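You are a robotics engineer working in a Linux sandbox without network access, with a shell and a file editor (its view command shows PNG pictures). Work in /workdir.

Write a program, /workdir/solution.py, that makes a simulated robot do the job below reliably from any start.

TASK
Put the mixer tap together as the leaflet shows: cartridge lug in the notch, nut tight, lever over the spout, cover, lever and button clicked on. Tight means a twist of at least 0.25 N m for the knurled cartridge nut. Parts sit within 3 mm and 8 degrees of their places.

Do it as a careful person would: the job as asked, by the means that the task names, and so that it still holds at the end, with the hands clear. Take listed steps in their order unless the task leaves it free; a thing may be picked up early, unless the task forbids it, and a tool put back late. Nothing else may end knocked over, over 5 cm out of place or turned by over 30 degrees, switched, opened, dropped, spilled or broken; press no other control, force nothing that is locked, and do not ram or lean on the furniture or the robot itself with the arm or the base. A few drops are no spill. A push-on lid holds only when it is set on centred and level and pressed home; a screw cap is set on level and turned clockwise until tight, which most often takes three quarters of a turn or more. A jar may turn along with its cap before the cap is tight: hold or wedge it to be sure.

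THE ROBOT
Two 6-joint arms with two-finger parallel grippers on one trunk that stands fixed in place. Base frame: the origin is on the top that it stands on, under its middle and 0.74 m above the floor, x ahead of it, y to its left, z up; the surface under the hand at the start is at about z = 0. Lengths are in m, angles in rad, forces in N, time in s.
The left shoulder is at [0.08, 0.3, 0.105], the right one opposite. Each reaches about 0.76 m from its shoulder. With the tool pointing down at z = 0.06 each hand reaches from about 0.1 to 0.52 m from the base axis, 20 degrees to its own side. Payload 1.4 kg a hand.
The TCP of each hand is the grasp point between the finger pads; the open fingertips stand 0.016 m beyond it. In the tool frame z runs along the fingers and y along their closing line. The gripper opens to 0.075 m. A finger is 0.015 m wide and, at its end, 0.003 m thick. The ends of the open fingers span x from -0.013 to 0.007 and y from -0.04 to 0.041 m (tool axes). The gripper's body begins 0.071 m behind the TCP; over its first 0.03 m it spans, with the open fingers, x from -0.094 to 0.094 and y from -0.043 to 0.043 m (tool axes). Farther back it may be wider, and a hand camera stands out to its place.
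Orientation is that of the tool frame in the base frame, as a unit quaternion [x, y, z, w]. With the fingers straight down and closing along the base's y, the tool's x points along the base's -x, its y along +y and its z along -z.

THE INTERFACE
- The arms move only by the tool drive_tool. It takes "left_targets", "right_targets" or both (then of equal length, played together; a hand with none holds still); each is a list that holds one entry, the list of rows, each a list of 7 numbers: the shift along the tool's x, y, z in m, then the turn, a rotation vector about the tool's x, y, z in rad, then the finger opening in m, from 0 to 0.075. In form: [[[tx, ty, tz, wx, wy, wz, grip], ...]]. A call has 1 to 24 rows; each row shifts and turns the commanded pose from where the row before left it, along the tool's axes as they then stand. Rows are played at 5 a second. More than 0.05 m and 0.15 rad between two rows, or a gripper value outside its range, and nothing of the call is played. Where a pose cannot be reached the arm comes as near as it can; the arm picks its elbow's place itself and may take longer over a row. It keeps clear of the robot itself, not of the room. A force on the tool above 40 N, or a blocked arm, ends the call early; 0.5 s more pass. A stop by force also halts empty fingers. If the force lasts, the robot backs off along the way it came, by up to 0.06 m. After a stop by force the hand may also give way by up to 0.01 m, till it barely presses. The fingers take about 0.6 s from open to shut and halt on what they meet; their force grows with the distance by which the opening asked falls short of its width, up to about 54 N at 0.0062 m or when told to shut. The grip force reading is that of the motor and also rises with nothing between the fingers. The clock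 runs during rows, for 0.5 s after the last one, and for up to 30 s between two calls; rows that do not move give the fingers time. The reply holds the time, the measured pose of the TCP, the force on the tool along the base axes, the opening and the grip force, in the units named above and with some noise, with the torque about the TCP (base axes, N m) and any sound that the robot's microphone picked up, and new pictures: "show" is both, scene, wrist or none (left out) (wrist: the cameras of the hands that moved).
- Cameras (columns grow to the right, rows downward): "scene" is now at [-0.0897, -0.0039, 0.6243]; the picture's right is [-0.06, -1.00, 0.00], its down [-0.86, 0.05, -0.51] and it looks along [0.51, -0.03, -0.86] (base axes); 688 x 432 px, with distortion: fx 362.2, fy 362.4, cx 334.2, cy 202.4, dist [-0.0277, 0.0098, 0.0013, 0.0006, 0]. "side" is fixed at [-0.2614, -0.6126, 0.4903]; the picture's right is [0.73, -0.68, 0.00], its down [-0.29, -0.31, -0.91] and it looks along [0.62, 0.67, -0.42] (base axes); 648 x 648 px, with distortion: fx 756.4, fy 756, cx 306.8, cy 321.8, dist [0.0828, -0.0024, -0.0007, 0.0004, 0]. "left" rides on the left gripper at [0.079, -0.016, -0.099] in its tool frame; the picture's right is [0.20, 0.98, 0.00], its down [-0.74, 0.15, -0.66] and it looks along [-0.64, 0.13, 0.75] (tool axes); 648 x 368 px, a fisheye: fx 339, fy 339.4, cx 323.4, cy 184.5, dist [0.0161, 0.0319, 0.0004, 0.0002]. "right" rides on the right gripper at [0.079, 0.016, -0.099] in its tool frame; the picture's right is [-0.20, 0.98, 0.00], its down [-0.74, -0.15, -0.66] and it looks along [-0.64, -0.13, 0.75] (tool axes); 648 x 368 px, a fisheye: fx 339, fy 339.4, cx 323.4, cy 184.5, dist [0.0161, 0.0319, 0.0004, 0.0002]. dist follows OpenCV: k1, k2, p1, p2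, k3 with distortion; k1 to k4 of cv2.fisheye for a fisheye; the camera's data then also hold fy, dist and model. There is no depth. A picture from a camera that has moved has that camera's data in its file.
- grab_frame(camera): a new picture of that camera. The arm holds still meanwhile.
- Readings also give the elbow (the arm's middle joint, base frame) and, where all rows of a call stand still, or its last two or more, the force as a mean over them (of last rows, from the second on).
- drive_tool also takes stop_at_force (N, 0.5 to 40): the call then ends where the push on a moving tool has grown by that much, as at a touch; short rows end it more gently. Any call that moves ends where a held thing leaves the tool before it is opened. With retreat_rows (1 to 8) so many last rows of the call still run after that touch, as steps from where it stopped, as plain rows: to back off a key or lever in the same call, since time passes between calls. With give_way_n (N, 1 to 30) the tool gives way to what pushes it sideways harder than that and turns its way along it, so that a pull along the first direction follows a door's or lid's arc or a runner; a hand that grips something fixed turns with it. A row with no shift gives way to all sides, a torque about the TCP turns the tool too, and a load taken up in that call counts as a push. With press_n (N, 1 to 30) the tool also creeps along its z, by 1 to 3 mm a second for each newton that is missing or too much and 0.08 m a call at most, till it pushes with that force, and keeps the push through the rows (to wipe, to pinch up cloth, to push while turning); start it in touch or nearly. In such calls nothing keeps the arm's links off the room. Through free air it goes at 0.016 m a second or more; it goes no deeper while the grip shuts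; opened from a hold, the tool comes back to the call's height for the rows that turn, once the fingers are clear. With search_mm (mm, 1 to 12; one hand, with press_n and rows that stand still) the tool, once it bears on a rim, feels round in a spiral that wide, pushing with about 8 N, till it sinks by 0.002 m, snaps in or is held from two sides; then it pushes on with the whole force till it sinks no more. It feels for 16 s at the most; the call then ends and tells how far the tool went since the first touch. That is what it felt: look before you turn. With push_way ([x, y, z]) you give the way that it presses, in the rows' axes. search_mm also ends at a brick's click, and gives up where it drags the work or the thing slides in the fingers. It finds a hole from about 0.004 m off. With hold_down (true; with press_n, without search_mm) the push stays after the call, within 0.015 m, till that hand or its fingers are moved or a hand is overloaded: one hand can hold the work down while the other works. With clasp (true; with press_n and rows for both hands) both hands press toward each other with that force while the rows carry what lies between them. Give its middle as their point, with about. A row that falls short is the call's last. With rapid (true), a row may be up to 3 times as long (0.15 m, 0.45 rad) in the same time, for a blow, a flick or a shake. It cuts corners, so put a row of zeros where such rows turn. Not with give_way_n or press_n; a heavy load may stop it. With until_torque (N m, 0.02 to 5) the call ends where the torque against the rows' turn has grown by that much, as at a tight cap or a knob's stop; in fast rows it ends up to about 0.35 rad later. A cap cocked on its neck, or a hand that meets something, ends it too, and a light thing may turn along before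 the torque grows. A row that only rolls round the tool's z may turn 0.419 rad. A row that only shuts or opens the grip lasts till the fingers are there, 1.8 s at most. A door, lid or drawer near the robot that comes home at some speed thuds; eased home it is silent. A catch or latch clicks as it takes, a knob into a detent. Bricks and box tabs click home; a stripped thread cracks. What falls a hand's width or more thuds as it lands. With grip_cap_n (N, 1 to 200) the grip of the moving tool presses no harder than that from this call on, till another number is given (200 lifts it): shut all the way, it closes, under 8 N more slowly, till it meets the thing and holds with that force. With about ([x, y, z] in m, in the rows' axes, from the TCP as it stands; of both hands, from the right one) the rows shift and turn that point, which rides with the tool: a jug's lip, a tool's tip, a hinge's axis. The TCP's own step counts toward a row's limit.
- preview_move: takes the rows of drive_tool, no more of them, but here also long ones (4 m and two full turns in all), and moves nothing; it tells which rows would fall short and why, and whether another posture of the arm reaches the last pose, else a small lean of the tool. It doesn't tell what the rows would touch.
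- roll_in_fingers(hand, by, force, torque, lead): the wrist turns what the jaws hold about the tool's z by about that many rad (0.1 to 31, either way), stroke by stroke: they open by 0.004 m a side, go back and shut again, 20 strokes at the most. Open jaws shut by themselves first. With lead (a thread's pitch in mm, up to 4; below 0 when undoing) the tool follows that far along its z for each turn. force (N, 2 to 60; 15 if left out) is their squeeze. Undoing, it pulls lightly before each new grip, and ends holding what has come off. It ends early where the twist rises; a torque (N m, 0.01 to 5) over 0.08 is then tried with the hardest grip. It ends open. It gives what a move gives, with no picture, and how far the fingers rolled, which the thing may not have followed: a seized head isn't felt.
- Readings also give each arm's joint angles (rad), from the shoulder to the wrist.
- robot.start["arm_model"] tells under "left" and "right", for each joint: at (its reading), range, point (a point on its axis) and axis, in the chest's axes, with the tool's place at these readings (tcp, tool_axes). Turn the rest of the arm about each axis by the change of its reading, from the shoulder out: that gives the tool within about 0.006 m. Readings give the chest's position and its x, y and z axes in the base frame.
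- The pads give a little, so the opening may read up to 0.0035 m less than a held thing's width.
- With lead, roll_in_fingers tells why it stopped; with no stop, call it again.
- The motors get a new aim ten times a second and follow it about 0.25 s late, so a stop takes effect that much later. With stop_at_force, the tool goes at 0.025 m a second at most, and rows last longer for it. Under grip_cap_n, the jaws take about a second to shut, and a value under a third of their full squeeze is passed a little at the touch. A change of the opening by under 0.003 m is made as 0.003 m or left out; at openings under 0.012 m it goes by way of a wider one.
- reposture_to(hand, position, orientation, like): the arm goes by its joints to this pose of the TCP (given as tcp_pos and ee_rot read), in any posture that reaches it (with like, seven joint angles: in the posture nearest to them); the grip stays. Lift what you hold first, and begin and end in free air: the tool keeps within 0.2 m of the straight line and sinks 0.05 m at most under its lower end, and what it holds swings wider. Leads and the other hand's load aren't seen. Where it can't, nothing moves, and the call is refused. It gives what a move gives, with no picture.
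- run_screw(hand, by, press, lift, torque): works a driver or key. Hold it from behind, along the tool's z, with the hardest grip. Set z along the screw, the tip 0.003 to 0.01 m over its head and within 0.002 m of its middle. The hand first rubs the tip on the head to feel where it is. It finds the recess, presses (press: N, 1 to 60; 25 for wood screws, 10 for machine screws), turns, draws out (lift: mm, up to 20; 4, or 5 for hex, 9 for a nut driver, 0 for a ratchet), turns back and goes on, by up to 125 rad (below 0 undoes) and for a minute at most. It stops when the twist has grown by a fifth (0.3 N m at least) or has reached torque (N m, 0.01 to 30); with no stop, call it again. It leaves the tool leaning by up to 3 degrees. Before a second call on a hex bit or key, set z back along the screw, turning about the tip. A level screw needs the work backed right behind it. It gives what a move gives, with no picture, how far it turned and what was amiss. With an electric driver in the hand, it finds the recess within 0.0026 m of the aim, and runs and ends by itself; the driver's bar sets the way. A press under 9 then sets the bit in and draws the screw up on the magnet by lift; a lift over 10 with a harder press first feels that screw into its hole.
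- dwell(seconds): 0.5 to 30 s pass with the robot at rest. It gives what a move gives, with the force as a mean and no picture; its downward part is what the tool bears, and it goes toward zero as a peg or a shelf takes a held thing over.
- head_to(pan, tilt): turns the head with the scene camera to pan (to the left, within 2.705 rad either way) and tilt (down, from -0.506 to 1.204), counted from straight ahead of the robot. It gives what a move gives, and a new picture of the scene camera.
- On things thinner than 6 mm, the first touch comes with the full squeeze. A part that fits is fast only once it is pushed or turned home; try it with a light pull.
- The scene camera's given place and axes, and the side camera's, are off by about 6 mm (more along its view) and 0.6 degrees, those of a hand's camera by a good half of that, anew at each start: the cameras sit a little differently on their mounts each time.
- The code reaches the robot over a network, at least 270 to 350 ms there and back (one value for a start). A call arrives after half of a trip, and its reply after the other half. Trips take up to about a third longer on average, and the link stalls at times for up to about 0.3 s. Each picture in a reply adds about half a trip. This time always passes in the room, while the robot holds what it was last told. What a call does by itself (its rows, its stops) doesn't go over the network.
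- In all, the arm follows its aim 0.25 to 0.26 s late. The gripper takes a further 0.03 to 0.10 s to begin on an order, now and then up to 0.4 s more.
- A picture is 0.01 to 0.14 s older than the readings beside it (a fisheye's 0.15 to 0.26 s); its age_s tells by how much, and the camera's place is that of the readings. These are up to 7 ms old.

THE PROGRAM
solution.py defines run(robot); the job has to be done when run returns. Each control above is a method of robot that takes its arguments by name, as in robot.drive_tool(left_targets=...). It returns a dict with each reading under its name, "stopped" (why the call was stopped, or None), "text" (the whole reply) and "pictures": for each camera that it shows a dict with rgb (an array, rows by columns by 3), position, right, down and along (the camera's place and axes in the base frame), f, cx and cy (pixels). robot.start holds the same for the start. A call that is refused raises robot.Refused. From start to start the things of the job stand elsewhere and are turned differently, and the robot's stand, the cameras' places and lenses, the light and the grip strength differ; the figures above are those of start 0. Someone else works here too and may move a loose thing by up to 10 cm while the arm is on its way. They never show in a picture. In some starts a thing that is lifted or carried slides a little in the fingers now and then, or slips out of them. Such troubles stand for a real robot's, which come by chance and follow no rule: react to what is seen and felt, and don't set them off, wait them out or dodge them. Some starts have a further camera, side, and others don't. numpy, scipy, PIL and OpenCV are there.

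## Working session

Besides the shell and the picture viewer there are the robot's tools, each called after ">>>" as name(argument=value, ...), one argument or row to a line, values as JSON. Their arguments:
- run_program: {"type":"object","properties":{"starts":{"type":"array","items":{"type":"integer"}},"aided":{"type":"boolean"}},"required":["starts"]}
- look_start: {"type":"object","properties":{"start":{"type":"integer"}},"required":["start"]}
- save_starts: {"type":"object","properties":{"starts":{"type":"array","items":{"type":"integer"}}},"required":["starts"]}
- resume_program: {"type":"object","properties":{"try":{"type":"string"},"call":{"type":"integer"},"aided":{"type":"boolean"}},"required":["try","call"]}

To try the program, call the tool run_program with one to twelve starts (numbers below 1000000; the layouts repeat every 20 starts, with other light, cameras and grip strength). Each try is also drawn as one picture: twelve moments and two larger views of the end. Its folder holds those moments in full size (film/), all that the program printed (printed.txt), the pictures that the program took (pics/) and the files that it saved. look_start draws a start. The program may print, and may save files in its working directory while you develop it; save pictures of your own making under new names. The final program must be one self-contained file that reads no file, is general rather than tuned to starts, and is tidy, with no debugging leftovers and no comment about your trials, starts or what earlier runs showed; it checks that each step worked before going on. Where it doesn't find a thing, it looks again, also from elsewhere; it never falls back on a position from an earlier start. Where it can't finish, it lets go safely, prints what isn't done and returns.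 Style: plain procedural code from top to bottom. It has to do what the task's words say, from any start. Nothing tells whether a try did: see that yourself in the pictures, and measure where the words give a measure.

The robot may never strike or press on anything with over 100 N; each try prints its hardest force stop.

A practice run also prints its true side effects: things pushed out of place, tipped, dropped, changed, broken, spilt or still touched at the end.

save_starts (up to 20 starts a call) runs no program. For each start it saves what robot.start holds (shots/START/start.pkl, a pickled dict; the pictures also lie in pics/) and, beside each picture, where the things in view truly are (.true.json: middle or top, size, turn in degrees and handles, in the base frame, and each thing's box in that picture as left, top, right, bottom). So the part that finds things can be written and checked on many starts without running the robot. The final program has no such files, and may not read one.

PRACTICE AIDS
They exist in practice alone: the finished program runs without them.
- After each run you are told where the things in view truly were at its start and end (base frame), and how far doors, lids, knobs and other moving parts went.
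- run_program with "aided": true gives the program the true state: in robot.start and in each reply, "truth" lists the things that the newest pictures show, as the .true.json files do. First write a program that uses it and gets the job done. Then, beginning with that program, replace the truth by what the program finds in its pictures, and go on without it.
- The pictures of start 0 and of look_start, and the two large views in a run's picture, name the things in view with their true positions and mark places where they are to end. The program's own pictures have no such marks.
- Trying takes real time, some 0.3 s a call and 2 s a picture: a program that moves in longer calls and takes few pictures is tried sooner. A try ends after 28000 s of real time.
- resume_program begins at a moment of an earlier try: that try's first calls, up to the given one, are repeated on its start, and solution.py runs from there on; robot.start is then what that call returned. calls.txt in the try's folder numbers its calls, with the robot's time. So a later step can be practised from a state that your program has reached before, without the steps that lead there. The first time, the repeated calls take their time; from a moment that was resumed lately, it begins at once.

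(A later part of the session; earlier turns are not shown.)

```bash
cd /workdir; cat src/a_frames.py src/b_shapes.py src/c_filter.py
```

```text
"""Puts the mixer tap together: seal, cartridge, nut, cover, lever, button and waste rod.

Edge models of the things are fitted to the pictures, and a Kalman filter keeps the poses of the things,
the cameras and the hands in agreement. Poses are 4 x 4 frames in metres; shapes are written in millimetres.
"""
from contextlib import suppress

import cv2
import numpy as np
from scipy.spatial import ConvexHull
from scipy.spatial.transform import Rotation

MM = 0.001
DEG = np.pi / 180
HANDS = ("left", "right")
RANDOM = np.random.default_rng(0)
NOW = {}  # the robot, its newest reply, and each hand's readings and aims
PARENT, LOCAL = {}, {}  # what each frame hangs on (None: the table), and its pose there


class Trouble(Exception):
    """A step did not work out."""


# ---------------------------------------------------------------- frames

def shift(x=0.0, y=0.0, z=0.0):
    T = np.eye(4)
    T[:3, 3] = x, y, z
    return T


def turn(axis, angle):
    i, j = (axis + 1) % 3, (axis + 2) % 3
    T = np.eye(4)
    T[i, i] = T[j, j] = np.cos(angle)
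    T[j, i] = np.sin(angle)
    T[i, j] = -T[j, i]
    return T


def nudge(d):
    """The frame of a shift d[:3] and a rotation vector d[3:]."""
    T = shift(*d[:3])
    T[:3, :3] = Rotation.from_rotvec(np.array(d[3:], float)).as_matrix()
    return T


def twist(T):
    return np.r_[T[:3, 3], Rotation.from_matrix(T[:3, :3]).as_rotvec()]


def inv(T):
    out = np.eye(4)
    out[:3, :3] = T[:3, :3].T
    out[:3, 3] = -T[:3, 3] @ T[:3, :3]
    return out


def put(T, points):
    return points @ T[:3, :3].T + T[:3, 3]


def adjoint(T):
    """Carries a small motion from the axes of T to the axes that T is given in."""
    A = np.zeros((6, 6))
    A[:3, :3] = A[3:, 3:] = T[:3, :3]
    A[:3, 3:] = np.cross(T[:3, 3], T[:3, :3].T).T
    return A


def heading(T):
    return np.arctan2(T[1, 0], T[0, 0])


def tilt(T):
    return np.arccos(min(T[2, 2], 1.0))


def lying(T):
    return tilt(T) > 45 * DEG


def wrap(angle):
    return (angle + np.pi) % (2 * np.pi) - np.pi


def upright(x, y, z, yaw=0.0):
    return shift(x, y, z) @ turn(2, yaw)


def between(A, B, part):
    return A @ nudge(twist(inv(A) @ B) * part)


# ---------------------------------------------------------------- arms

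SHOULDER = {"left": shift(0.06, 0.3, 0.105), "right": shift(0.06, -0.3, 0.105)}  # as the readings have them
JOINTS = (((0, 0, 0), 2, 0), ((0.02, 0, 0), 1, 0), ((0, 0, 0.264), 1, -90), ((0.245, 0, 0.06), 1, -90),
          ((0, 0, -0.0741), 0, 0), ((0, 0, 0), 2, 0))  # place on the link before, axis, angle at a reading of 0
DOWN = turn(1, np.pi)
TOOL = DOWN @ shift(0.0439, 0, 0.1663)
LOWEST = np.array([-2.5, -1.536, 0.47, -1.536, -1.536, -2.059])  # the elbow stays bent, where it follows briskly
HIGHEST = np.array([2.5, 2.059, 3.054, 1.536, 1.536, 2.059])


def links(hand, q):
    """The frames of the six links and of the tool."""
    T, out = LOCAL[hand + " shoulder"], []
    for (place, axis, zero), angle in zip(JOINTS, q):
        T = T @ shift(*place) @ turn(axis, angle + zero * DEG)
        out.append(T)
    return out + [T @ TOOL]


def tool_at(hand, q):
    return links(hand, q)[6]


def jacobian(hand, q):
    """The motion of the tool for each joint, in the base's axes and about its origin."""
    frames = links(hand, q)
    axes = np.array([T[:3, joint[1]] for T, joint in zip(frames, JOINTS)])
    return np.vstack([np.cross([T[:3, 3] for T in frames[:6]], axes).T, axes.T])


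def point_jacobian(hand, q):
    """The motion of the TCP for each joint."""
    return (adjoint(shift(*-tool_at(hand, q)[:3, 3])) @ jacobian(hand, q))[:3]


def read_pose(hand, q):
    """The tool pose that the robot reports at these joint readings."""
    return SHOULDER[hand] @ inv(LOCAL[hand + " shoulder"]) @ tool_at(hand, q)


def joints_for(hand, T):
    """The joint angles of a tool pose, elbow up; NaN where it is out of reach."""
    wrist = inv(LOCAL[hand + " shoulder"]) @ T @ inv(TOOL)
    x, y, z = wrist[:3, 3]
    swing = np.arctan2(y, x)
    R = turn(2, -swing) @ wrist
    pitch = np.arctan2(R[0, 2], R[2, 2])
    u, v = np.hypot(x, y) - 0.02 + 0.0741 * np.sin(pitch), z + 0.0741 * np.cos(pitch)
    span, upper, fore = np.hypot(u, v), 0.264, np.hypot(0.245, 0.06)
    if not 0.05 < span < upper + fore:
        return np.full(6, np.nan)
    shoulder = np.arctan2(u, v) - np.arccos((upper ** 2 + span ** 2 - fore ** 2) / (2 * upper * span))
    elbow = np.arccos((span ** 2 - upper ** 2 - fore ** 2) / (2 * upper * fore)) + np.arctan2(0.06, 0.245)
    return np.array([swing, shoulder, elbow, pitch + np.pi - shoulder - elbow,
                     -np.arcsin(np.clip(R[1, 2], -1, 1)), np.arctan2(R[1, 0], R[1, 1])])


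def joints_near(hand, T):
    """The joint angles of a tool pose. Where it is too high for the wrist, the tool leans out as little as will do."""
    x, y, _ = (T - LOCAL[hand + " shoulder"])[:3, 3]
    pivot = upright(*T[:3, 3], np.arctan2(y, x))
    for lean in np.arange(0, 31, 2) * DEG:
        q = joints_for(hand, pivot @ turn(1, -lean) @ inv(pivot) @ T)
        if q[3] < HIGHEST[3] - 0.03:
            break
    return q


def joint_room(q):
    return -1.0 if np.isnan(q[0]) else min((q - LOWEST).min(), (HIGHEST - q).min())


# ---------------------------------------------------------------- shapes
# An edge point is a row: place, tangent, outward normal, facing (1: counts only on the near side, -1: only on
# the far side) and tint (the colour in which the inside exceeds the outside).

PLAIN, DARK, GREEN, GREY = (0, 0, 0), (-0.2, -0.2, -0.2), (-1, 1, 0), (-0.7, 0, 0.7)


def edge_rows(points, tangent, outward, facing, tint):
    rest = [np.broadcast_to(part, (len(points), np.shape(part)[-1])) for part in (tangent, outward, [facing], tint)]
    return np.hstack([points * MM] + rest)


def ring(radius, z, facing=0, tint=PLAIN, x=0.0, arc=(0, 360)):
    count = max(int((8 + 1.3 * radius) * (arc[1] - arc[0]) / 360), 3)
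    a = (arc[0] + (arc[1] - arc[0]) * (np.arange(count) + 0.5) / count) * DEG
    outward = np.c_[np.cos(a), np.sin(a), 0 * a]
    return edge_rows(outward * radius + [x, 0, z], np.c_[-np.sin(a), np.cos(a), 0 * a], outward, facing, tint)


def bar(a, b, outward=(0, 0, 0), facing=0, tint=PLAIN, spacing=4.0):
    a, b = np.array(a, float), np.array(b, float)
    length = np.linalg.norm(b - a)
    count = max(int(length / spacing), 2)
    return edge_rows(a + np.outer((np.arange(count) + 0.5) / count, b - a), (b - a) / length, outward, facing, tint)


def oblong(x0, x1, y, z, cut, facing, tint=PLAIN, spacing=8.0):
    return np.vstack([bar((x0 + cut, s * y, z), (x1 - cut, s * y, z), (0, s, 0), facing, tint, spacing) for s in (-1, 1)]
                     + [bar((x, cut - y, z), (x, y - cut, z), (s, 0, 0), facing, tint, spacing)
                        for s, x in ((-1, x0), (1, x1))])


def block(corners):
    return np.unique(ConvexHull(np.array(corners, float) * MM).equations.round(7), axis=0)


def box(x0, x1, y, z0, z1):
    return block([(x, s * y, z) for x in (x0, x1) for s in (-1, 1) for z in (z0, z1)])


def shape(edges=(), walls=(), tubes=(), blocks=()):
    """Walls (x, radius, z0, z1) give outlines; tubes (x, inner, outer, z0, z1) and blocks hide things and are solid."""
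    return {"edges": np.vstack([np.zeros((0, 13)), *edges]), "walls": walls, "tubes": np.array(tubes) * MM,
            "blocks": blocks}


def finger_shape(opening):
    edges, blocks = [], []
    for s in (-1, 1):
        outer = [(x, s * (opening / MM / 2 + y), z) for x, y, z in ((6.6, 2.2, 14), (7, 6.8, -12.9), (7.3, 21.7, -49.7))]
        inner = [(x, s * (opening / MM / 2 + y), z) for x, y, z in ((-4.8, -0.5, 13), (-16.6, -0.5, 0), (-55.4, 2.1, -43))]
        edges += [bar(outer[0], outer[1], (0, s, 0), 0, DARK, 2.2), bar(outer[1], outer[2], (0, s, 0), 0, DARK, 2.4)]
        if opening > 0.045:
            edges += [bar(inner[1], inner[2], (0, -s, 0), 1, DARK), bar(inner[0], inner[1], (0, -s, 0), 1, DARK)]
        levels = [[(x, s * (opening / MM / 2 + y), z) for x in (far, 8) for y in (-1, thick)]
                  for far, thick, z in ((-6, 3.5, 15.5), (-19, 6, 0), (-31, 8, -13), (-64, 24, -50), (-94, 26, -56), (-94, 26, -75))]
        blocks += [block(sum(levels[a:b], [])) for a, b in ((0, 3), (2, 4), (3, 6))]
    return shape(edges, blocks=blocks + [box(-94, 20, 50, -190, -68)])


TRAY = shape([oblong(-138.6, 138.6, 92.7, 11, 18, -1, GREEN), oblong(-138.6, 138.6, 93.6, 0, 18, 1, GREEN)],
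             blocks=[box(-139, 139, 94, 0, 5)])
TRAY_FLOOR, SLAB_TOP = 5 * MM, 20.6 * MM
SHAPES = {
    "left tray": TRAY,
    "right tray": TRAY,
    "tap": shape(
        [oblong(-64.7, 74.3, 79.5, 20.6, 4, -1, GREY), oblong(-64.7, 74.3, 79.5, 0, 4, 1, GREY),
         oblong(-64.7, 74.3, 79.5, 20.6, 4, 1), ring(18.9, 112, arc=(-160, 160)), ring(21, 112, arc=(-160, 160)),
         ring(28.6, 100, -1), ring(28.6, 99.7, 1), ring(27, 28.5), ring(5.1, 72, x=-44), ring(6.5, 72, -1, x=-44),
         bar((110.6, -10, 83), (110.6, 10, 83))] + [bar((30, s * 14.2, 74.2), (107, s * 14.2, 83)) for s in (-1, 1)],
        [(0, 21, 102, 111), (0, 24.9, 28, 92), (-44, 6.5, 40, 72)],
        [(0, 18.9, 21, 90, 112), (0, 18.9, 28.6, 96, 100), (0, 18.9, 24.9, 0, 100), (-44, 5, 6.5, 20, 72)],
        [box(-64.7, 74.3, 79.5, 0, 20.6), box(-44, -20, 3, 45, 70),
         block([(x, s * 14.2, z - d) for x, z in ((20, 74), (111, 83)) for s in (-1, 1) for d in (0, 22)])]),
    "seal": shape([ring(17, 11.5, -1), ring(6.8, 12), ring(17.4, 1, 1)], [(0, 17.4, 2, 10)], [(0, 6.8, 17, 0, 11.8)]),
    "cartridge": shape(
        [ring(17.5, 1.1, 1), ring(17.6, 11.8, 1), ring(17.6, 27), ring(12.1, 41.2), oblong(-3.6, 3.6, 3.6, 58, 1, -1),
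         oblong(-4.3, 4.3, 4.3, 42, 1, 1), bar((-20.3, -2, 9.4), (-20.3, 2, 9.4)), bar((-17.6, -2, 23.7), (-17.6, 2, 23.7))]
        + [bar((a * 4.4, b * 4.4, 43), (a * 4.4, b * 4.4, 56), spacing=3) for a in (-1, 1) for b in (-1, 1)]
        + [bar((-20.3, b * 3.3, 10.5), (-20.3, b * 3.3, 22.5), spacing=3) for b in (-1, 1)],
        [(0, 17.6, 2, 26), (0, 12.1, 29, 41)], [(0, 0, 17.6, 0, 27), (0, 0, 12.1, 0, 41.2)],
        [box(-4.2, 4.2, 4.2, 40, 58), box(-20.3, 0, 3.3, 9.4, 23.7)]),
    "nut": shape([ring(25, 24, -1), ring(12.7, 24.4), ring(25.2, 0.5, 1)], [(0, 25.3, 2, 21)], [(0, 12.7, 25, 0, 24.2)]),
    "cover": shape([ring(28.6, 0.3, 1), ring(28.8, 29), ring(26.1, 33.6), ring(13.4, 37)], [(0, 28.7, 2, 26)],
                   [(0, 13.4, 28.7, 0, 29), (0, 13.4, 26.1, 0, 33.6), (0, 13.4, 15, 0, 37)]),
    "lever": shape(
        [ring(20.9, 0.8, 1), ring(21, 22.2, arc=(35, 325)), ring(18, 25), ring(2.9, 31), bar((84.4, -7, 22.4), (84.4, 7, 22.4))]
        + [bar((22, s * 9, 22.3), (81, s * 9, 22.3)) for s in (-1, 1)]
        + [bar((22, s * 8.5, 16), (81, s * 8.5, 16), (0, s, 0), 1) for s in (-1, 1)],
        [(0, 20.9, 2, 19), (0, 3.8, 26, 30)], [(0, 0, 21, 0, 22.2), (0, 0, 18, 0, 25), (0, 0, 3.4, 0, 31)],
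        [box(0, 84.4, 9, 16, 22.3)]),
    "button": shape([ring(9.45, 0.2, 1), ring(9.6, 10), ring(7.7, 11.2), ring(4.25, 11.3)], [(0, 9.5, 1, 8)],
                    [(0, 0, 9.4, 0, 10), (0, 0, 7.6, 0, 11.2)]),
    "rod": shape([ring(4.9, 95.8), ring(6.9, 93.7, 1), ring(6.7, 79.5, 1), ring(2.2, 0.2, 1)],
                 [(0, 2.1, 1, 78), (0, 6.6, 81, 93)], [(0, 0, 6.7, 79.5, 93.7), (0, 0, 2.2, 0, 95.8)]),
    "rod stand": shape([ring(7.2, 34.4), ring(7.2, 0, 1)], [(0, 7.2, 2, 33)], [(0, 0, 7.2, 0, 34.4)]),
}
PARTS = ("seal", "cartridge", "nut", "cover", "lever", "button", "rod")
KEYED = ("cartridge", "lever")
ROLLING = ("seal", "cartridge", "nut", "cover", "button")
TRAYS = ("left tray", "right tray")
THINGS = (*TRAYS, "tap", *PARTS)
CHROME = (0.09, -0.14)
#       radius and height of a ring on the part, its colour (logarithms of red and blue over green), the leeway
PAINT = {"seal": (11.5, 12, (-0.35, 0.37), 0.36), "cartridge": (8, 34, (0.03, -0.1), 0.28),
         "nut": (19, 24, (0.31, -0.85), 0.4), "cover": (20, 35, CHROME, 0.23), "lever": (11, 24.7, CHROME, 0.23),
         "button": (6, 11, (0.55, 0.05), 0.4), "rod": (3, 88, CHROME, 0.28)}


def on_its_side(name):
    """The pose of a round part that lies along x with its middle over the origin, any lug out of sight below."""
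    tubes = SHAPES[name]["tubes"]
    return shift(tubes[:, 4].max() / 2, 0, tubes[:, 2].max()) @ turn(1, -np.pi / 2)


def outline(model, eye):
    """The edge points that can show from a viewpoint in the shape's axes."""
    rows = [model["edges"]]
    for x, radius, z0, z1 in model["walls"]:
        dx, dy = eye[0] / MM - x, eye[1] / MM
        for s in (-1, 1):
            a = np.arctan2(dy, dx) + s * np.arccos(radius / max(np.hypot(dx, dy), radius))
            out = np.array([np.cos(a), np.sin(a), 0])
            rows.append(bar(out * radius + [x, 0, z0], out * radius + [x, 0, z1], out, spacing=3.0))
    rows = np.vstack(rows)
    return rows[rows[:, 9] * np.sum(rows[:, 6:9] * (eye - rows[:, :3]), 1) >= 0]


def hidden(model, points, eye, skin=0.6 * MM):
    """Which points the shape hides from the eye, all in the shape's axes."""
    way = eye - points + 1e-12
    out = np.zeros(len(points), bool)
    for x, inner, outer, z0, z1 in model["tubes"]:
        low, high = np.sort((np.array([[z0 + skin], [z1 - skin]]) - points[:, 2]) / way[:, 2], 0)
        flat, speed = points[:, :2] - [x, 0], np.sum(way[:, :2] ** 2, 1)
        nearest = -np.sum(flat * way[:, :2], 1) / speed
        miss = np.sum(flat ** 2, 1) - speed * nearest ** 2
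        half = np.sqrt(np.maximum((outer - skin) ** 2 - miss, 0) / speed)
        enter, leave = np.maximum(np.maximum(low, nearest - half), 0), np.minimum(np.minimum(high, nearest + half), 1)
        bore = np.sqrt(np.maximum((inner + skin) ** 2 - miss, 0) / speed) if inner else -1
        out |= (leave > enter) & ((enter < nearest - bore) | (leave > nearest + bore))
    for planes in model["blocks"]:
        speed = way @ planes[:, :3].T
        cross = -(points @ planes[:, :3].T + planes[:, 3] + skin) / speed
        out |= np.where(speed > 0, cross, 1).min(1).clip(max=1) > np.where(speed < 0, cross, 0).max(1).clip(min=0)
    return out


def distance(model, points):
    """About how far the points, in the shape's axes, lie outside it."""
    out = np.full(len(points), 1.0)
    for x, _, outer, z0, z1 in model["tubes"]:
        side, end = np.hypot(points[:, 0] - x, points[:, 1]) - outer, np.maximum(z0 - points[:, 2], points[:, 2] - z1)
        out = np.minimum(out, np.hypot(side.clip(min=0), end.clip(min=0)) + np.maximum(side, end).clip(max=0))
    for planes in model["blocks"]:
        out = np.minimum(out, (points @ planes[:, :3].T + planes[:, 3]).max(1))
    return out


# ---------------------------------------------------------------- what is believed about the poses
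# Each frame has six slots in one covariance. A hand's slots are joint errors: a fixed zero error, and a play
# that changes as the arm moves. The joints also yield to the arm's weight, and the first one has backlash.

FRAMES = [hand + kind for hand in HANDS for kind in ("", " zero", " shoulder", " camera", " fingers")]
FRAMES += ["scene camera", *SHAPES]
SLOTS = {name: slice(6 * i, 6 * i + 6) for i, name in enumerate(FRAMES)}
COVARIANCE = np.zeros((6 * len(FRAMES), 6 * len(FRAMES)))
JOINT_ERROR = {hand + kind: np.zeros(6) for hand in HANDS for kind in ("", " zero")}
ZERO_ERROR = np.array([0.5, 0.5, 0.7, 3.5, 1.4, 2.2]) * DEG
PLAY = np.array([0.09, 0.12, 0.07, 0.12, 0.08, 0.08]) * DEG
YIELD = np.array([0, 1.0, 0, 2.8, 3.2, 0]) * DEG  # for each metre that the TCP stands out from the joint
BACKLASH = 0.13 * DEG
NOWHERE = shift(z=10)  # the pose of a thing that has not been found
LOST_AT = {name: [] for name in THINGS}


def spread(across, up, lean, yaw):
    """A covariance from standard deviations in millimetres and degrees."""
    return np.diag(np.array([across * MM, across * MM, up * MM, lean * DEG, lean * DEG, yaw * DEG]) ** 2)


def joint_error(hand):
    return JOINT_ERROR[hand] + JOINT_ERROR[hand + " zero"]


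def yielding(hand, q):
    return -YIELD * point_jacobian(hand, q)[2]


def true_joints(hand):
    return NOW[hand + " joints"] + NOW[hand + " yield"] + NOW[hand + " slack"] * np.eye(6)[0] + joint_error(hand)


def pose(name):
    if name is None:
        return np.eye(4)
    return tool_at(name, true_joints(name)) if name in HANDS else pose(PARENT[name]) @ LOCAL[name]


def relative(name, other):
    return inv(pose(other)) @ pose(name)


def leverage(name):
    """How the errors in all slots move a frame, in the base's axes."""
    G = np.zeros((6, len(COVARIANCE)))
    while name is not None and name not in HANDS:
        G[:, SLOTS[name]] = adjoint(pose(name))
        name = PARENT[name]
    if name is not None:
        G[:, SLOTS[name]] = G[:, SLOTS[name + " zero"]] = jacobian(name, true_joints(name))
        G[:, SLOTS[name + " shoulder"]] = adjoint(LOCAL[name + " shoulder"])
    return G


def relative_leverage(name, other):
    return adjoint(inv(pose(name))) @ (leverage(name) - leverage(other))


def doubt(name, other):
    """The covariance of a frame's pose against another's, in its own axes."""
    G = relative_leverage(name, other)
    return G @ COVARIANCE @ G.T


def believe(name, parent, local, covariance):
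    """Starts the belief about a frame afresh."""
    PARENT[name], LOCAL[name] = parent, local
    COVARIANCE[SLOTS[name]] = COVARIANCE[:, SLOTS[name]] = 0
    loosen(name, covariance)


def loosen(name, covariance):
    COVARIANCE[SLOTS[name], SLOTS[name]] += covariance


def missing(name):
    return pose(name)[2, 3] > 1


def lose(name):
    """Gives up the belief about a thing, but for the place near which to seek it."""
    LOST_AT[name].append(pose(name)[:3, 3])
    believe(name, None, NOWHERE, 0)


def remember():
    return dict(PARENT), dict(LOCAL), COVARIANCE.copy()


def recall(beliefs):
    PARENT.update(beliefs[0])
    LOCAL.update(beliefs[1])
    COVARIANCE[:] = beliefs[2]


def rehang(name, parent):
    """Hangs a frame on another parent, just where it is."""
    change = np.eye(len(COVARIANCE))
    change[SLOTS[name]] = relative_leverage(name, parent)
    COVARIANCE[:] = change @ COVARIANCE @ change.T
    PARENT[name], LOCAL[name] = parent, relative(name, parent)


def learn(G, prior, found, information):
    """Takes in that a pose with this leverage and prior covariance was found this far from the belief."""
    gain = np.linalg.solve(prior, G @ COVARIANCE).T
    step = gain @ found
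    COVARIANCE[:] -= gain @ (prior - np.linalg.inv(np.linalg.inv(prior) + information)) @ gain.T
    COVARIANCE[:] = (COVARIANCE + COVARIANCE.T) / 2
    for name in LOCAL:
        LOCAL[name] = LOCAL[name] @ nudge(step[SLOTS[name]])
    for name in JOINT_ERROR:
        JOINT_ERROR[name] += step[SLOTS[name]]


def take_reply(reply):
    """Notes the readings of a reply; the farther an arm has gone, the less is known of its play."""
    NOW["reply"] = reply
    for hand, side in zip(HANDS, (-1, 1)):
        a = reply[hand + "_joint angles"]
        q = np.array([side * a[0], a[1], a[3], a[4], side * (np.pi / 2 - a[5]), -side * a[6]])
        q += np.linalg.lstsq(np.vstack([point_jacobian(hand, q), 0.3 * np.eye(6)]),
                             np.r_[reply[hand + "_tcp_pos"] - read_pose(hand, q)[:3, 3], np.zeros(6)], rcond=None)[0]
        moved = q - NOW.get(hand + " joints", q)
        NOW[hand + " slack"] = np.clip(NOW.get(hand + " slack", 0) - moved[0], -BACKLASH, BACKLASH)
        NOW[hand + " yield"] = yielding(hand, q + joint_error(hand))
        keep = np.exp(-np.abs(moved).max() / 0.6 - 0.2 * np.minimum(np.abs(moved) / (0.4 * DEG), 1))
        JOINT_ERROR[hand] *= keep
        COVARIANCE[SLOTS[hand]] *= keep[:, None]
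        COVARIANCE[:, SLOTS[hand]] *= keep
        loosen(hand, np.diag((1 - keep ** 2) * PLAY ** 2))
        NOW[hand + " joints"], NOW[hand + " opening"] = q, reply[hand + "_gripper_width"]
        SHAPES[hand + " fingers"] = finger_shape(NOW[hand + " opening"])


def camera_frame(picture):
    u, _, v = np.linalg.svd(np.c_[picture["right"], picture["down"], picture["along"]])
    T = shift(*picture["position"])
    T[:3, :3] = u @ v
    return T


def place_scene_camera(picture):
    believe("scene camera", None, camera_frame(picture), spread(5, 8, 0.6, 0.6))


def begin(robot):
    """Sets up the beliefs about the robot. At the start the errors in the joints turn the tool but hardly shift it."""
    NOW["robot"] = robot
    pictures = robot.start["pictures"]
    place_scene_camera(pictures["scene"])
    for name in (*THINGS, "rod stand"):
        believe(name, None, NOWHERE, 0)
    for hand in HANDS:
        believe(hand + " shoulder", None, SHOULDER[hand] @ shift(z=-0.0055) @ turn(1, -1.16 * DEG), spread(1.2, 1.2, 0.2, 0.2))
    take_reply(robot.start)
    for hand in HANDS:
        q, effect = NOW[hand + " joints"], np.zeros((len(COVARIANCE), 6))
        effect[SLOTS[hand + " zero"]] = np.diag(ZERO_ERROR)
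        effect[SLOTS[hand + " shoulder"]][:3] = -point_jacobian(hand, q) * ZERO_ERROR
        COVARIANCE[:] += effect @ effect.T
        loosen(hand, np.diag(PLAY ** 2))
        believe(hand + " camera", hand, inv(read_pose(hand, q)) @ camera_frame(pictures[hand]), spread(2.5, 6, 0.3, 0.3))
        believe(hand + " fingers", hand, np.eye(4), spread(0, 0, 0, 0))
        NOW[hand + " aim"], NOW[hand + " grip"] = q, NOW[hand + " opening"]
        NOW[hand + " views"], NOW[hand + " barred"] = [q], []
```

```bash
cd /workdir; cat src/d_vision.py
```

```text
# ---------------------------------------------------------------- fitting the shapes to pictures

FOUND = 0.55  # the share of its edges that a thing has to show


def project(picture, points):
    """Pixels of points given in the camera's axes."""
    k = picture["dist"]
    x, y, z = np.moveaxis(points, -1, 0)
    r = np.hypot(x, y) + 1e-9
    if picture["model"] == "fisheye":
        t = np.minimum(np.arctan2(r, z), 1.6)
        t2 = t * t
        scale = t * (1 + t2 * (k[0] + t2 * (k[1] + t2 * (k[2] + t2 * k[3])))) / r
        u, v = x * scale, y * scale
    else:
        x, y = x / np.maximum(z, r / 2), y / np.maximum(z, r / 2)
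        r2 = x * x + y * y
        scale = 1 + r2 * (k[0] + r2 * (k[1] + r2 * k[4]))
        u = x * scale + 2 * k[2] * x * y + k[3] * (r2 + 2 * x * x)
        v = y * scale + 2 * k[3] * x * y + k[2] * (r2 + 2 * y * y)
    return np.stack([u * picture["f"] + picture["cx"], v * picture["fy"] + picture["cy"]], -1)


def inside(picture, pixels, border=4):
    height, width = picture["rgb"].shape[:2]
    return np.all((pixels > border) & (pixels < [width - 1 - border, height - 1 - border]), -1)


def colours(picture, pixels, blur):
    if blur not in picture:
        picture[blur] = cv2.GaussianBlur(picture["rgb"].astype(np.float32), (0, 0), blur)
    return cv2.remap(picture[blur], pixels.astype(np.float32), None, cv2.INTER_LINEAR, borderMode=cv2.BORDER_REPLICATE)


def unhidden(camera, name, points, eye=None):
    """Which of these points no other thing and no arm hides from the camera, where it is or from another place."""
    eye = pose(camera)[:3, 3] if eye is None else eye
    clear = np.ones(len(points), bool)
    for other in SHAPES:
        if other != name and other not in TRAYS and not missing(other):
            T = inv(pose(other))
            clear &= ~hidden(SHAPES[other], put(T, points), put(T, eye), -0.5 * MM)
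    for hand in HANDS:
        if camera != hand + " camera":
            balls = arm_balls(hand, true_joints(hand), 0)[:ARM_BALLS]
            way, to = eye - points, balls[:, None, :3] - points
            along = (np.sum(to * way, 2) / np.sum(way * way, 1)).clip(0, 1)
            clear &= np.all(np.linalg.norm(to - along[..., None] * way, axis=2) > 1.6 * balls[:, 3:], 0)
    return clear


def visible_edges(picture, camera, name, seen):
    """The edge points of a shape that show if it has the pose `seen` in the camera's axes."""
    eye = inv(seen)[:3, 3]
    rows = outline(SHAPES[name], eye)
    rows = rows[inside(picture, project(picture, put(seen, rows[:, :3])))]
    if "fingers" not in name:
        rows = rows[~hidden(SHAPES[name], rows[:, :3], eye)]
    return rows[unhidden(camera, name, put(pose(camera) @ seen, rows[:, :3]))]


def edge_pixels(picture, views, d):
    """For views (pose, edge points) moved by d: the pixels, their outward normals, how they move with d, and tints."""
    out = []
    for i, (seen, rows) in enumerate(views):
        seen = seen @ nudge(d[6 * i:6 * i + 6])
        pixels = project(picture, put(seen, rows[:, :3]))
        step = np.stack([project(picture, put(seen, rows[:, :3] + 1e-5 * e)) - pixels for e in np.eye(3)], 2) / 1e-5
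        normals = np.einsum("nij,nj->ni", step, rows[:, 3:6])[:, ::-1] * [1, -1]
        normals /= np.linalg.norm(normals, axis=1, keepdims=True) + 1e-9
        normals *= np.where(np.einsum("ni,nij,nj->n", normals, step, rows[:, 6:9]) < 0, -1, 1)[:, None]
        slope = np.zeros((len(rows), 2, len(d)))
        slope[..., 6 * i:6 * i + 6] = np.concatenate([step, np.cross(rows[:, None, :3], step)], 2)
        out.append((pixels, normals, slope, rows[:, 10:]))
    return [np.concatenate(parts) for parts in zip(*out)]


def tint_agrees(inner, outer, tint):
    change = np.sum(np.log((inner + 12) / (outer + 12)) * tint, -1)
    return np.where(tint.any(-1), (change / 0.12).clip(0, 1), 1)


def edge_strength(picture, pixels, normals, tint, width):
    """How well the picture shows an edge at these pixels, give or take the width."""
    inner, outer = (colours(picture, pixels + s * width * normals, width / 2) for s in (-1, 1))
    contrast = np.sum((inner - outer) ** 2, -1) / ((inner + outer).mean(-1) / 2 + 40) ** 2
    return contrast / (contrast + 0.06) * tint_agrees(inner, outer, tint)


def probe(picture, pixels, normals, tint, reach):
    """The edges that the picture shows along each normal: their offsets and their strengths."""
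    steps = np.arange(-reach - 3, reach + 3.1, 0.5)
    lines = pixels[:, None] + steps[:, None] * normals[:, None]
    profile = sum(colours(picture, lines + t * (normals[:, ::-1] * [1, -1])[:, None], 0.7) for t in (-1.2, 0, 1.2)) / 3
    slope = np.linalg.norm(profile[:, 2:] - profile[:, :-2], axis=2)
    a, b, c = slope[:, 4:-6], slope[:, 5:-5], slope[:, 6:-4]
    contrast = (b / (profile[:, 6:-6].mean(2) + 40)) ** 2
    strength = np.where((b > a) & (b >= c), contrast / (contrast + 0.01), 0)
    offsets = steps[6:-6] + 0.25 * np.clip((c - a) / (2 * b - a - c + 1e-6), -1, 1)
    return offsets, strength * tint_agrees(profile[:, 1:-11], profile[:, 11:-1], tint[:, None])


def refine(picture, views, prior, d, widths):
    """Moves views onto the nearest edges. Gives a score, the move, the edges' information and which were found.

    Where the picture is burnt out, an edge counts as half found.
    """
    stiffness = np.linalg.inv(prior)
    pixels, normals, slope, tint = edge_pixels(picture, views, d)
    offsets, strength = probe(picture, pixels, normals, tint, int(2 * widths[0] + 2))
    J, step = np.einsum("ni,nij->nj", normals, slope), np.zeros(len(d))
    for width in np.repeat(widths, 3):
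        near = strength * np.exp(-0.5 * ((offsets - (J @ step)[:, None]) / width) ** 2)
        total = near.sum(1) + 1e-12
        weight = total / (total + 0.15) / (2 * width ** 2)
        information = J.T @ (J * weight[:, None])
        step = np.linalg.solve(information + stiffness, J.T @ (weight * np.sum(near * offsets, 1) / total) - stiffness @ d)
    d, burnt = d + step, colours(picture, pixels[None], 1.0)[0].min(1) > 235
    return np.log1p(total / 0.15).sum() - 0.7 * d @ stiffness @ d, d, information, np.maximum(total / (total + 0.15), burnt / 2)


def likely_moves(picture, views, prior, count=6):
    """Draws moves of the views from their prior and keeps those that best meet the picture's edges."""
    found = edge_pixels(picture, views, np.zeros(len(prior)))
    pixels, normals, slope, tint = (part[::len(part) // 160 + 1] for part in found)
    root = np.linalg.cholesky(prior)
    _, sizes, ways = np.linalg.svd((slope @ root).reshape(-1, len(prior)) / np.sqrt(len(pixels)), full_matrices=False)
    root, sizes = root @ ways[sizes > 0.2].T, sizes[sizes > 0.2]
    slope = (slope @ root).reshape(2 * len(pixels), -1).T
    draws, reach = np.zeros((1, len(sizes))), 1.6 * sizes.max(initial=0)
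    while reach > 1.2:
        width = float(np.clip(np.round(reach / 3), 2, 5))
        scatter = np.minimum(reach / sizes, 1.6) * RANDOM.uniform(0.5, 1.2, (1000, 1))
        draws = np.vstack([draws, draws[np.arange(1000) % len(draws)] + RANDOM.normal(0, scatter)])
        moved = pixels + (draws @ slope).reshape(len(draws), -1, 2)
        score = edge_strength(picture, moved, normals, tint, width).sum(1) - 1.5 * np.linalg.norm(draws, axis=1)
        kept = []
        for i in np.argsort(-score)[:150]:
            if len(kept) < 20 and np.all(np.linalg.norm((draws[kept] - draws[i]) * sizes, axis=1) > width):
                kept.append(i)
        draws, reach = draws[kept], min(reach / 2, 5.0)
    return [np.zeros(len(prior))] + list(draws[:count] @ root.T)


def match(picture, camera, names):
    """Fits things to a picture together. Gives how well each of their edge points was found, and what that teaches."""
    views = {name: (relative(name, camera), visible_edges(picture, camera, name, relative(name, camera)))
             for name in names if not missing(name)}
    names = [name for name in views if len(views[name][1]) >= 12]
    if not names:
        return {}, None
    views = [views[name] for name in names]
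    G = np.vstack([relative_leverage(name, camera) for name in names])
    prior = G @ COVARIANCE @ G.T + np.kron(np.eye(len(names)), spread(0.2, 0.2, 0.15, 0.15))
    tries = [refine(picture, views, prior, d, (2.0, 1.3)) for d in likely_moves(picture, views, prior)]
    d = max(tries, key=lambda result: result[0])[1]
    for widths in ((1.3, 1.0), (0.8,)):
        views = [(seen, visible_edges(picture, camera, name, seen @ nudge(move)))
                 for name, (seen, _), move in zip(names, views, d.reshape(-1, 6))]
        if not any(len(rows) for _, rows in views):
            return {}, None
        _, d, information, found = refine(picture, views, prior, d, widths)
    found = np.split(found, np.cumsum([len(rows) for _, rows in views]))
    return {name: credit(name, rows, each) for name, (_, rows), each in zip(names, views, found)}, (G, prior, d, information)


def share(found):
    return np.sum(found) / (len(found) + 1)


def credit(name, rows, found):
    """The lever's hub fits at any turn, so its edges count for little more than those of its blade."""
    blade = found[np.hypot(rows[:, 0], rows[:, 1]) > 0.0215]
    return found * min(1, (share(blade) + 0.1) / (share(found) + 1e-9)) if name == "lever" and len(blade) >= 10 else found


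def fit(picture, camera, names):
    """Learns from those of the things that show where they are believed to be. Gives the edge points found of each."""
    found, lesson = match(picture, camera, names)
    worst = min(found, key=lambda name: share(found[name]), default=None)
    if worst and share(found[worst]) < FOUND:
        return {**found, **fit(picture, camera, [name for name in found if name != worst])}
    if lesson:
        learn(*lesson)
    return found


# ---------------------------------------------------------------- searching

def floor_at(places):
    """The height of the table, tray or slab under each of these places."""
    height = np.zeros(len(places))
    for name, top in zip((*TRAYS, "tap"), (TRAY_FLOOR, TRAY_FLOOR, SLAB_TOP)):
        planes, local = SHAPES[name]["blocks"][0], put(inv(pose(name)), places[:, :3] * [1, 1, 0] + [0, 0, 0.002])
        height[(local @ planes[:, :3].T + planes[:, 3]).max(1) < 0] = top
    return height


def showing(name, eye):
    rows = outline(SHAPES[name], eye)
    return rows[~hidden(SHAPES[name], rows[:, :3], eye)]


def placed(points, places):
    """The points, turned and shifted to each of the places (x, y, z, yaw)."""
    return points @ Rotation.from_euler("z", places[:, 3:]).as_matrix().transpose(0, 2, 1) + places[:, None, :3]


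def place_scores(picture, camera, name, rest, places, count, width):
    """How well so many edge points meet the picture, for a thing that rests at each of the places."""
    toward, into = pose(camera)[:3, 3] - places[:, :3], inv(pose(camera))
    away, scores = np.linalg.norm(toward, axis=1), np.zeros(len(places))
    sides = np.round(np.c_[wrap(np.arctan2(toward[:, 1], toward[:, 0]) - places[:, 3]), np.arcsin(toward[:, 2] / away)] / 0.35)
    for side in np.unique(sides, axis=0):
        alike = np.flatnonzero(np.all(sides == side, 1))
        eye = inv(rest) @ turn(2, side[0] * 0.35) @ turn(1, -side[1] * 0.35) @ shift(np.median(away[alike]))
        rows = showing(name, eye[:3, 3])
        rows = rows[np.linspace(0, len(rows) - 1, min(count, len(rows))).astype(int)]
        for batch in np.array_split(alike, len(alike) // 4000 + 1):
            pixels, along, out = (project(picture, put(into, placed(put(rest, rows[:, :3] + step), places[batch])))
                                  for step in (0, MM * rows[:, 3:6], MM * rows[:, 6:9]))
            normals = (along - pixels)[..., ::-1] * [1, -1]
            normals *= np.where(np.sum(normals * (out - pixels), 2, keepdims=True) < 0, -1, 1)
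            normals /= np.linalg.norm(normals, axis=2, keepdims=True) + 1e-9
            scores[batch] = np.mean(edge_strength(picture, pixels, normals, rows[:, 10:], width) * inside(picture, pixels), 1)
    return scores


def painted(picture, camera, name, rest, places):
    """Whether the picture shows a part's colour where the part would be, for each of the places."""
    if name not in PAINT or not len(places):
        return np.ones(len(places), bool)
    radius, height, colour, leeway = PAINT[name]
    points = placed(put(rest, ring(radius, height)[::2, :3]), places)
    seen = np.log(colours(picture, project(picture, put(inv(pose(camera)), points)), 0.7) + 12)
    return np.linalg.norm(np.median(seen[..., ::2] - seen[..., 1:2], 1) - colour, axis=1) < leeway


def search_area(name):
    """The ranges of x and y in which a thing is sought: a tray on its side of the robot, the rest before the leaflet."""
    if name in TRAYS:
        return (0.12, 0.6), (0, 0.55) if name == "left tray" else (-0.55, 0)
    x, y = NOW["leaflet"]
    return (0.07, x), (y - 0.45, y + 0.45)


def candidates(picture, camera, name, rest):
    """The poses at which a thing, resting in this way, best meets the picture."""
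    pitch, turns = (4 if name in PARTS else 12) * MM, name not in PARTS or name in KEYED or lying(rest)
    places = np.stack(np.meshgrid(*(np.arange(*ends, pitch) for ends in search_area(name)), 0, 0), -1).reshape(-1, 4)
    places = places[inside(picture, project(picture, put(inv(pose(camera)), places[:, :3])))]
    if name in PARTS and len(places):
        places[:, 2] = floor_at(places)
        places = places[np.linalg.norm(places[:, :3] - pose(camera)[:3, 3], axis=1) < 0.42]
        for other in ("tap", *PARTS):
            places = places[distance(SHAPES[other], put(inv(pose(other)), places[:, :3] + [0, 0, 0.008])) > 0.004]
        places = places[unhidden(camera, name, places[:, :3] + [0, 0, 0.012])]
    toward = pose(camera)[:2, 3] - places[:, :2]
    places[:, 3] = np.arctan2(toward[:, 1], toward[:, 0])
    places = [places + [0, 0, 0, 0.35 * i] for i in range(18 if turns else 1)]
    places = np.vstack([some[painted(picture, camera, name, rest, some)] for some in places])
    if not len(places):
        return []
    size = picture["f"] * pitch / np.median(np.linalg.norm(places[:, :3] - pose(camera)[:3, 3], axis=1))
    for step, count, keep in ((1, 24, 150), (0.5, 60, 30), (0.25, 150, 5)):
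        if step < 1:
            scatter = step * np.array([pitch, pitch, 0, 0.35 * turns])
            places = np.repeat(places, 30, 0) + RANDOM.normal(0, scatter, (30 * len(places), 4))
        scores = place_scores(picture, camera, name, rest, places, count, float(np.clip(np.round(0.7 * size * step), 2, 7)))
        kept = []
        for i in np.argsort(-scores)[:3000]:
            apart = np.c_[(places[kept, :2] - places[i, :2]) / pitch, wrap(places[kept, 3] - places[i, 3]) / 0.35]
            if len(kept) < keep and np.all(np.linalg.norm(apart, axis=1) > 0.6 / step):
                kept.append(i)
        places = places[kept]
    return [upright(*place) @ rest for place in places]


def suppose(name, T, across):
    """Believes a thing to be at a pose: lying, perched on the tap, standing (the rod in its stand) or tilted on a rim.

    Gives the shapes that are there.
    """
    if lying(T):
        A = adjoint(inv(T) @ shift(*T[:3, 3]))
        believe(name, None, T, A @ spread(across, 3, 4, 6) @ A.T)
    elif T[2, 3] > 1.5 * SLAB_TOP:
        believe(name, "tap", inv(pose("tap")) @ T, spread(2, 3, 7, 10))
    elif name in PARTS and name != "rod" and np.ptp(floor_at(put(T, ring(WIDTH[name] / MM / 2 + 10, 0)[:, :3]))):
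        believe(name, None, T @ shift(z=0.003), spread(max(across, 7), 4, 10, 6))
    else:
        names = [name, "rod stand"] if name == "rod" else [name]
        for each in names:
            believe(each, None, T, spread(across, 0.3, 0.2, 6))
        return names
    return [name]


def search(picture, camera, name):
    """Seeks a missing thing all over a picture.

    A part has to show more clearly in an unlikely place, and where it was believed to be in vain before.
    """
    def near_loss(T):
        return any(np.linalg.norm(T[:2, 3] - place[:2]) < 0.12 for place in LOST_AT[name])

    beliefs, best, poses = remember(), (0, None), candidates(picture, camera, name, np.eye(4))
    if name in ROLLING and LOST_AT[name]:
        poses += candidates(picture, camera, name, on_its_side(name))
    if name in PARTS and near_loss(pose("tap")):
        poses += [pose("tap") @ seat(name, height) for height in np.arange(SEAT[name], RIM[name] + 0.002, 0.005)]
    for T in poses:
        likely = name not in PARTS or near_loss(T) or floor_at(T[None, :3, 3])[0] == TRAY_FLOOR
        in_vain = sum(np.linalg.norm(T[:3, 3] - place) < 0.02 for place in LOST_AT[name][1:])
        names = suppose(name, T, 3)
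        found = np.hstack([[], *match(picture, camera, names)[0].values()])
        whole = sum(len(showing(each, relative(camera, each)[:3, 3])) for each in names)
        worth = np.sum(found - 0.45) / whole - (0.16 if likely else 0.25) - 0.02 * in_vain - 0.03 * lying(T)
        best = (worth, T) if worth > best[0] else best
        recall(beliefs)
    T = best[1]
    if T is not None and share(fit(picture, camera, suppose(name, T, 5 if lying(T) else 40)).get(name, [])) < FOUND:
        recall(beliefs)


def track(picture, camera, name):
    """Fits a held part, which may have slid between the pads."""
    loosen(name, spread(0.2, 0.2, 0.3, 0.3))
    beliefs, firm = remember(), match(picture, camera, [name])[0].get(name, [])
    A = adjoint(inv(LOCAL[name]))
    loosen(name, A @ np.diag(np.array([3 * MM, 0.5 * MM, 4 * MM, 1 * DEG, 8 * DEG, 2 * DEG]) ** 2) @ A.T)
    if len(firm) < 22 or share(match(picture, camera, [name])[0].get(name, [])) < share(firm) + 0.08:
        recall(beliefs)
    return fit(picture, camera, [name])


def photograph(camera):
    return NOW["robot"].grab_frame(camera=camera)["pictures"][camera]


def look(camera, needed=None, picture=None):
    """Learns from all that a picture shows, notes what is gone from its place and seeks what is missing.

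    The thing that is needed has to show. Parts are too small for the scene camera to find.
    """
    picture, camera = picture or photograph(camera), camera + " camera"
    found = fit(picture, camera, [name for name in THINGS if PARENT[name] not in HANDS])
    for name in PARTS:
        if PARENT[name] in HANDS and camera != "scene camera":
            found.update(track(picture, camera, name))
    gone = []
    for name in THINGS:
        if PARENT[name] is None and not missing(name):
            edges = np.hstack([[], *(found[each] for each in found if name in (each, PARENT[each]))])
            in_view = len(edges) > 0.5 * len(showing(name, relative(camera, name)[:3, 3]))
            if share(edges) < (0.5 if name == needed else 0.35 * in_view):
                gone.append(name)
    for name in gone:
        lose(name)
    for name in filter(missing, TRAYS):
        search(picture, camera, name)
    if not any(map(missing, TRAYS)):
        NOW["leaflet"] = (pose(TRAYS[0]) + pose(TRAYS[1]))[:2, 3] / 2 + [0.147, 0]
    if "leaflet" in NOW and missing("tap"):
        search(picture, camera, "tap")
    if camera != "scene camera" and not missing("tap"):
        for name in filter(missing, PARTS):
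            search(picture, camera, name)
    if needed in gone:
        raise Trouble(f"the {needed} is not where it was")
    return found
```

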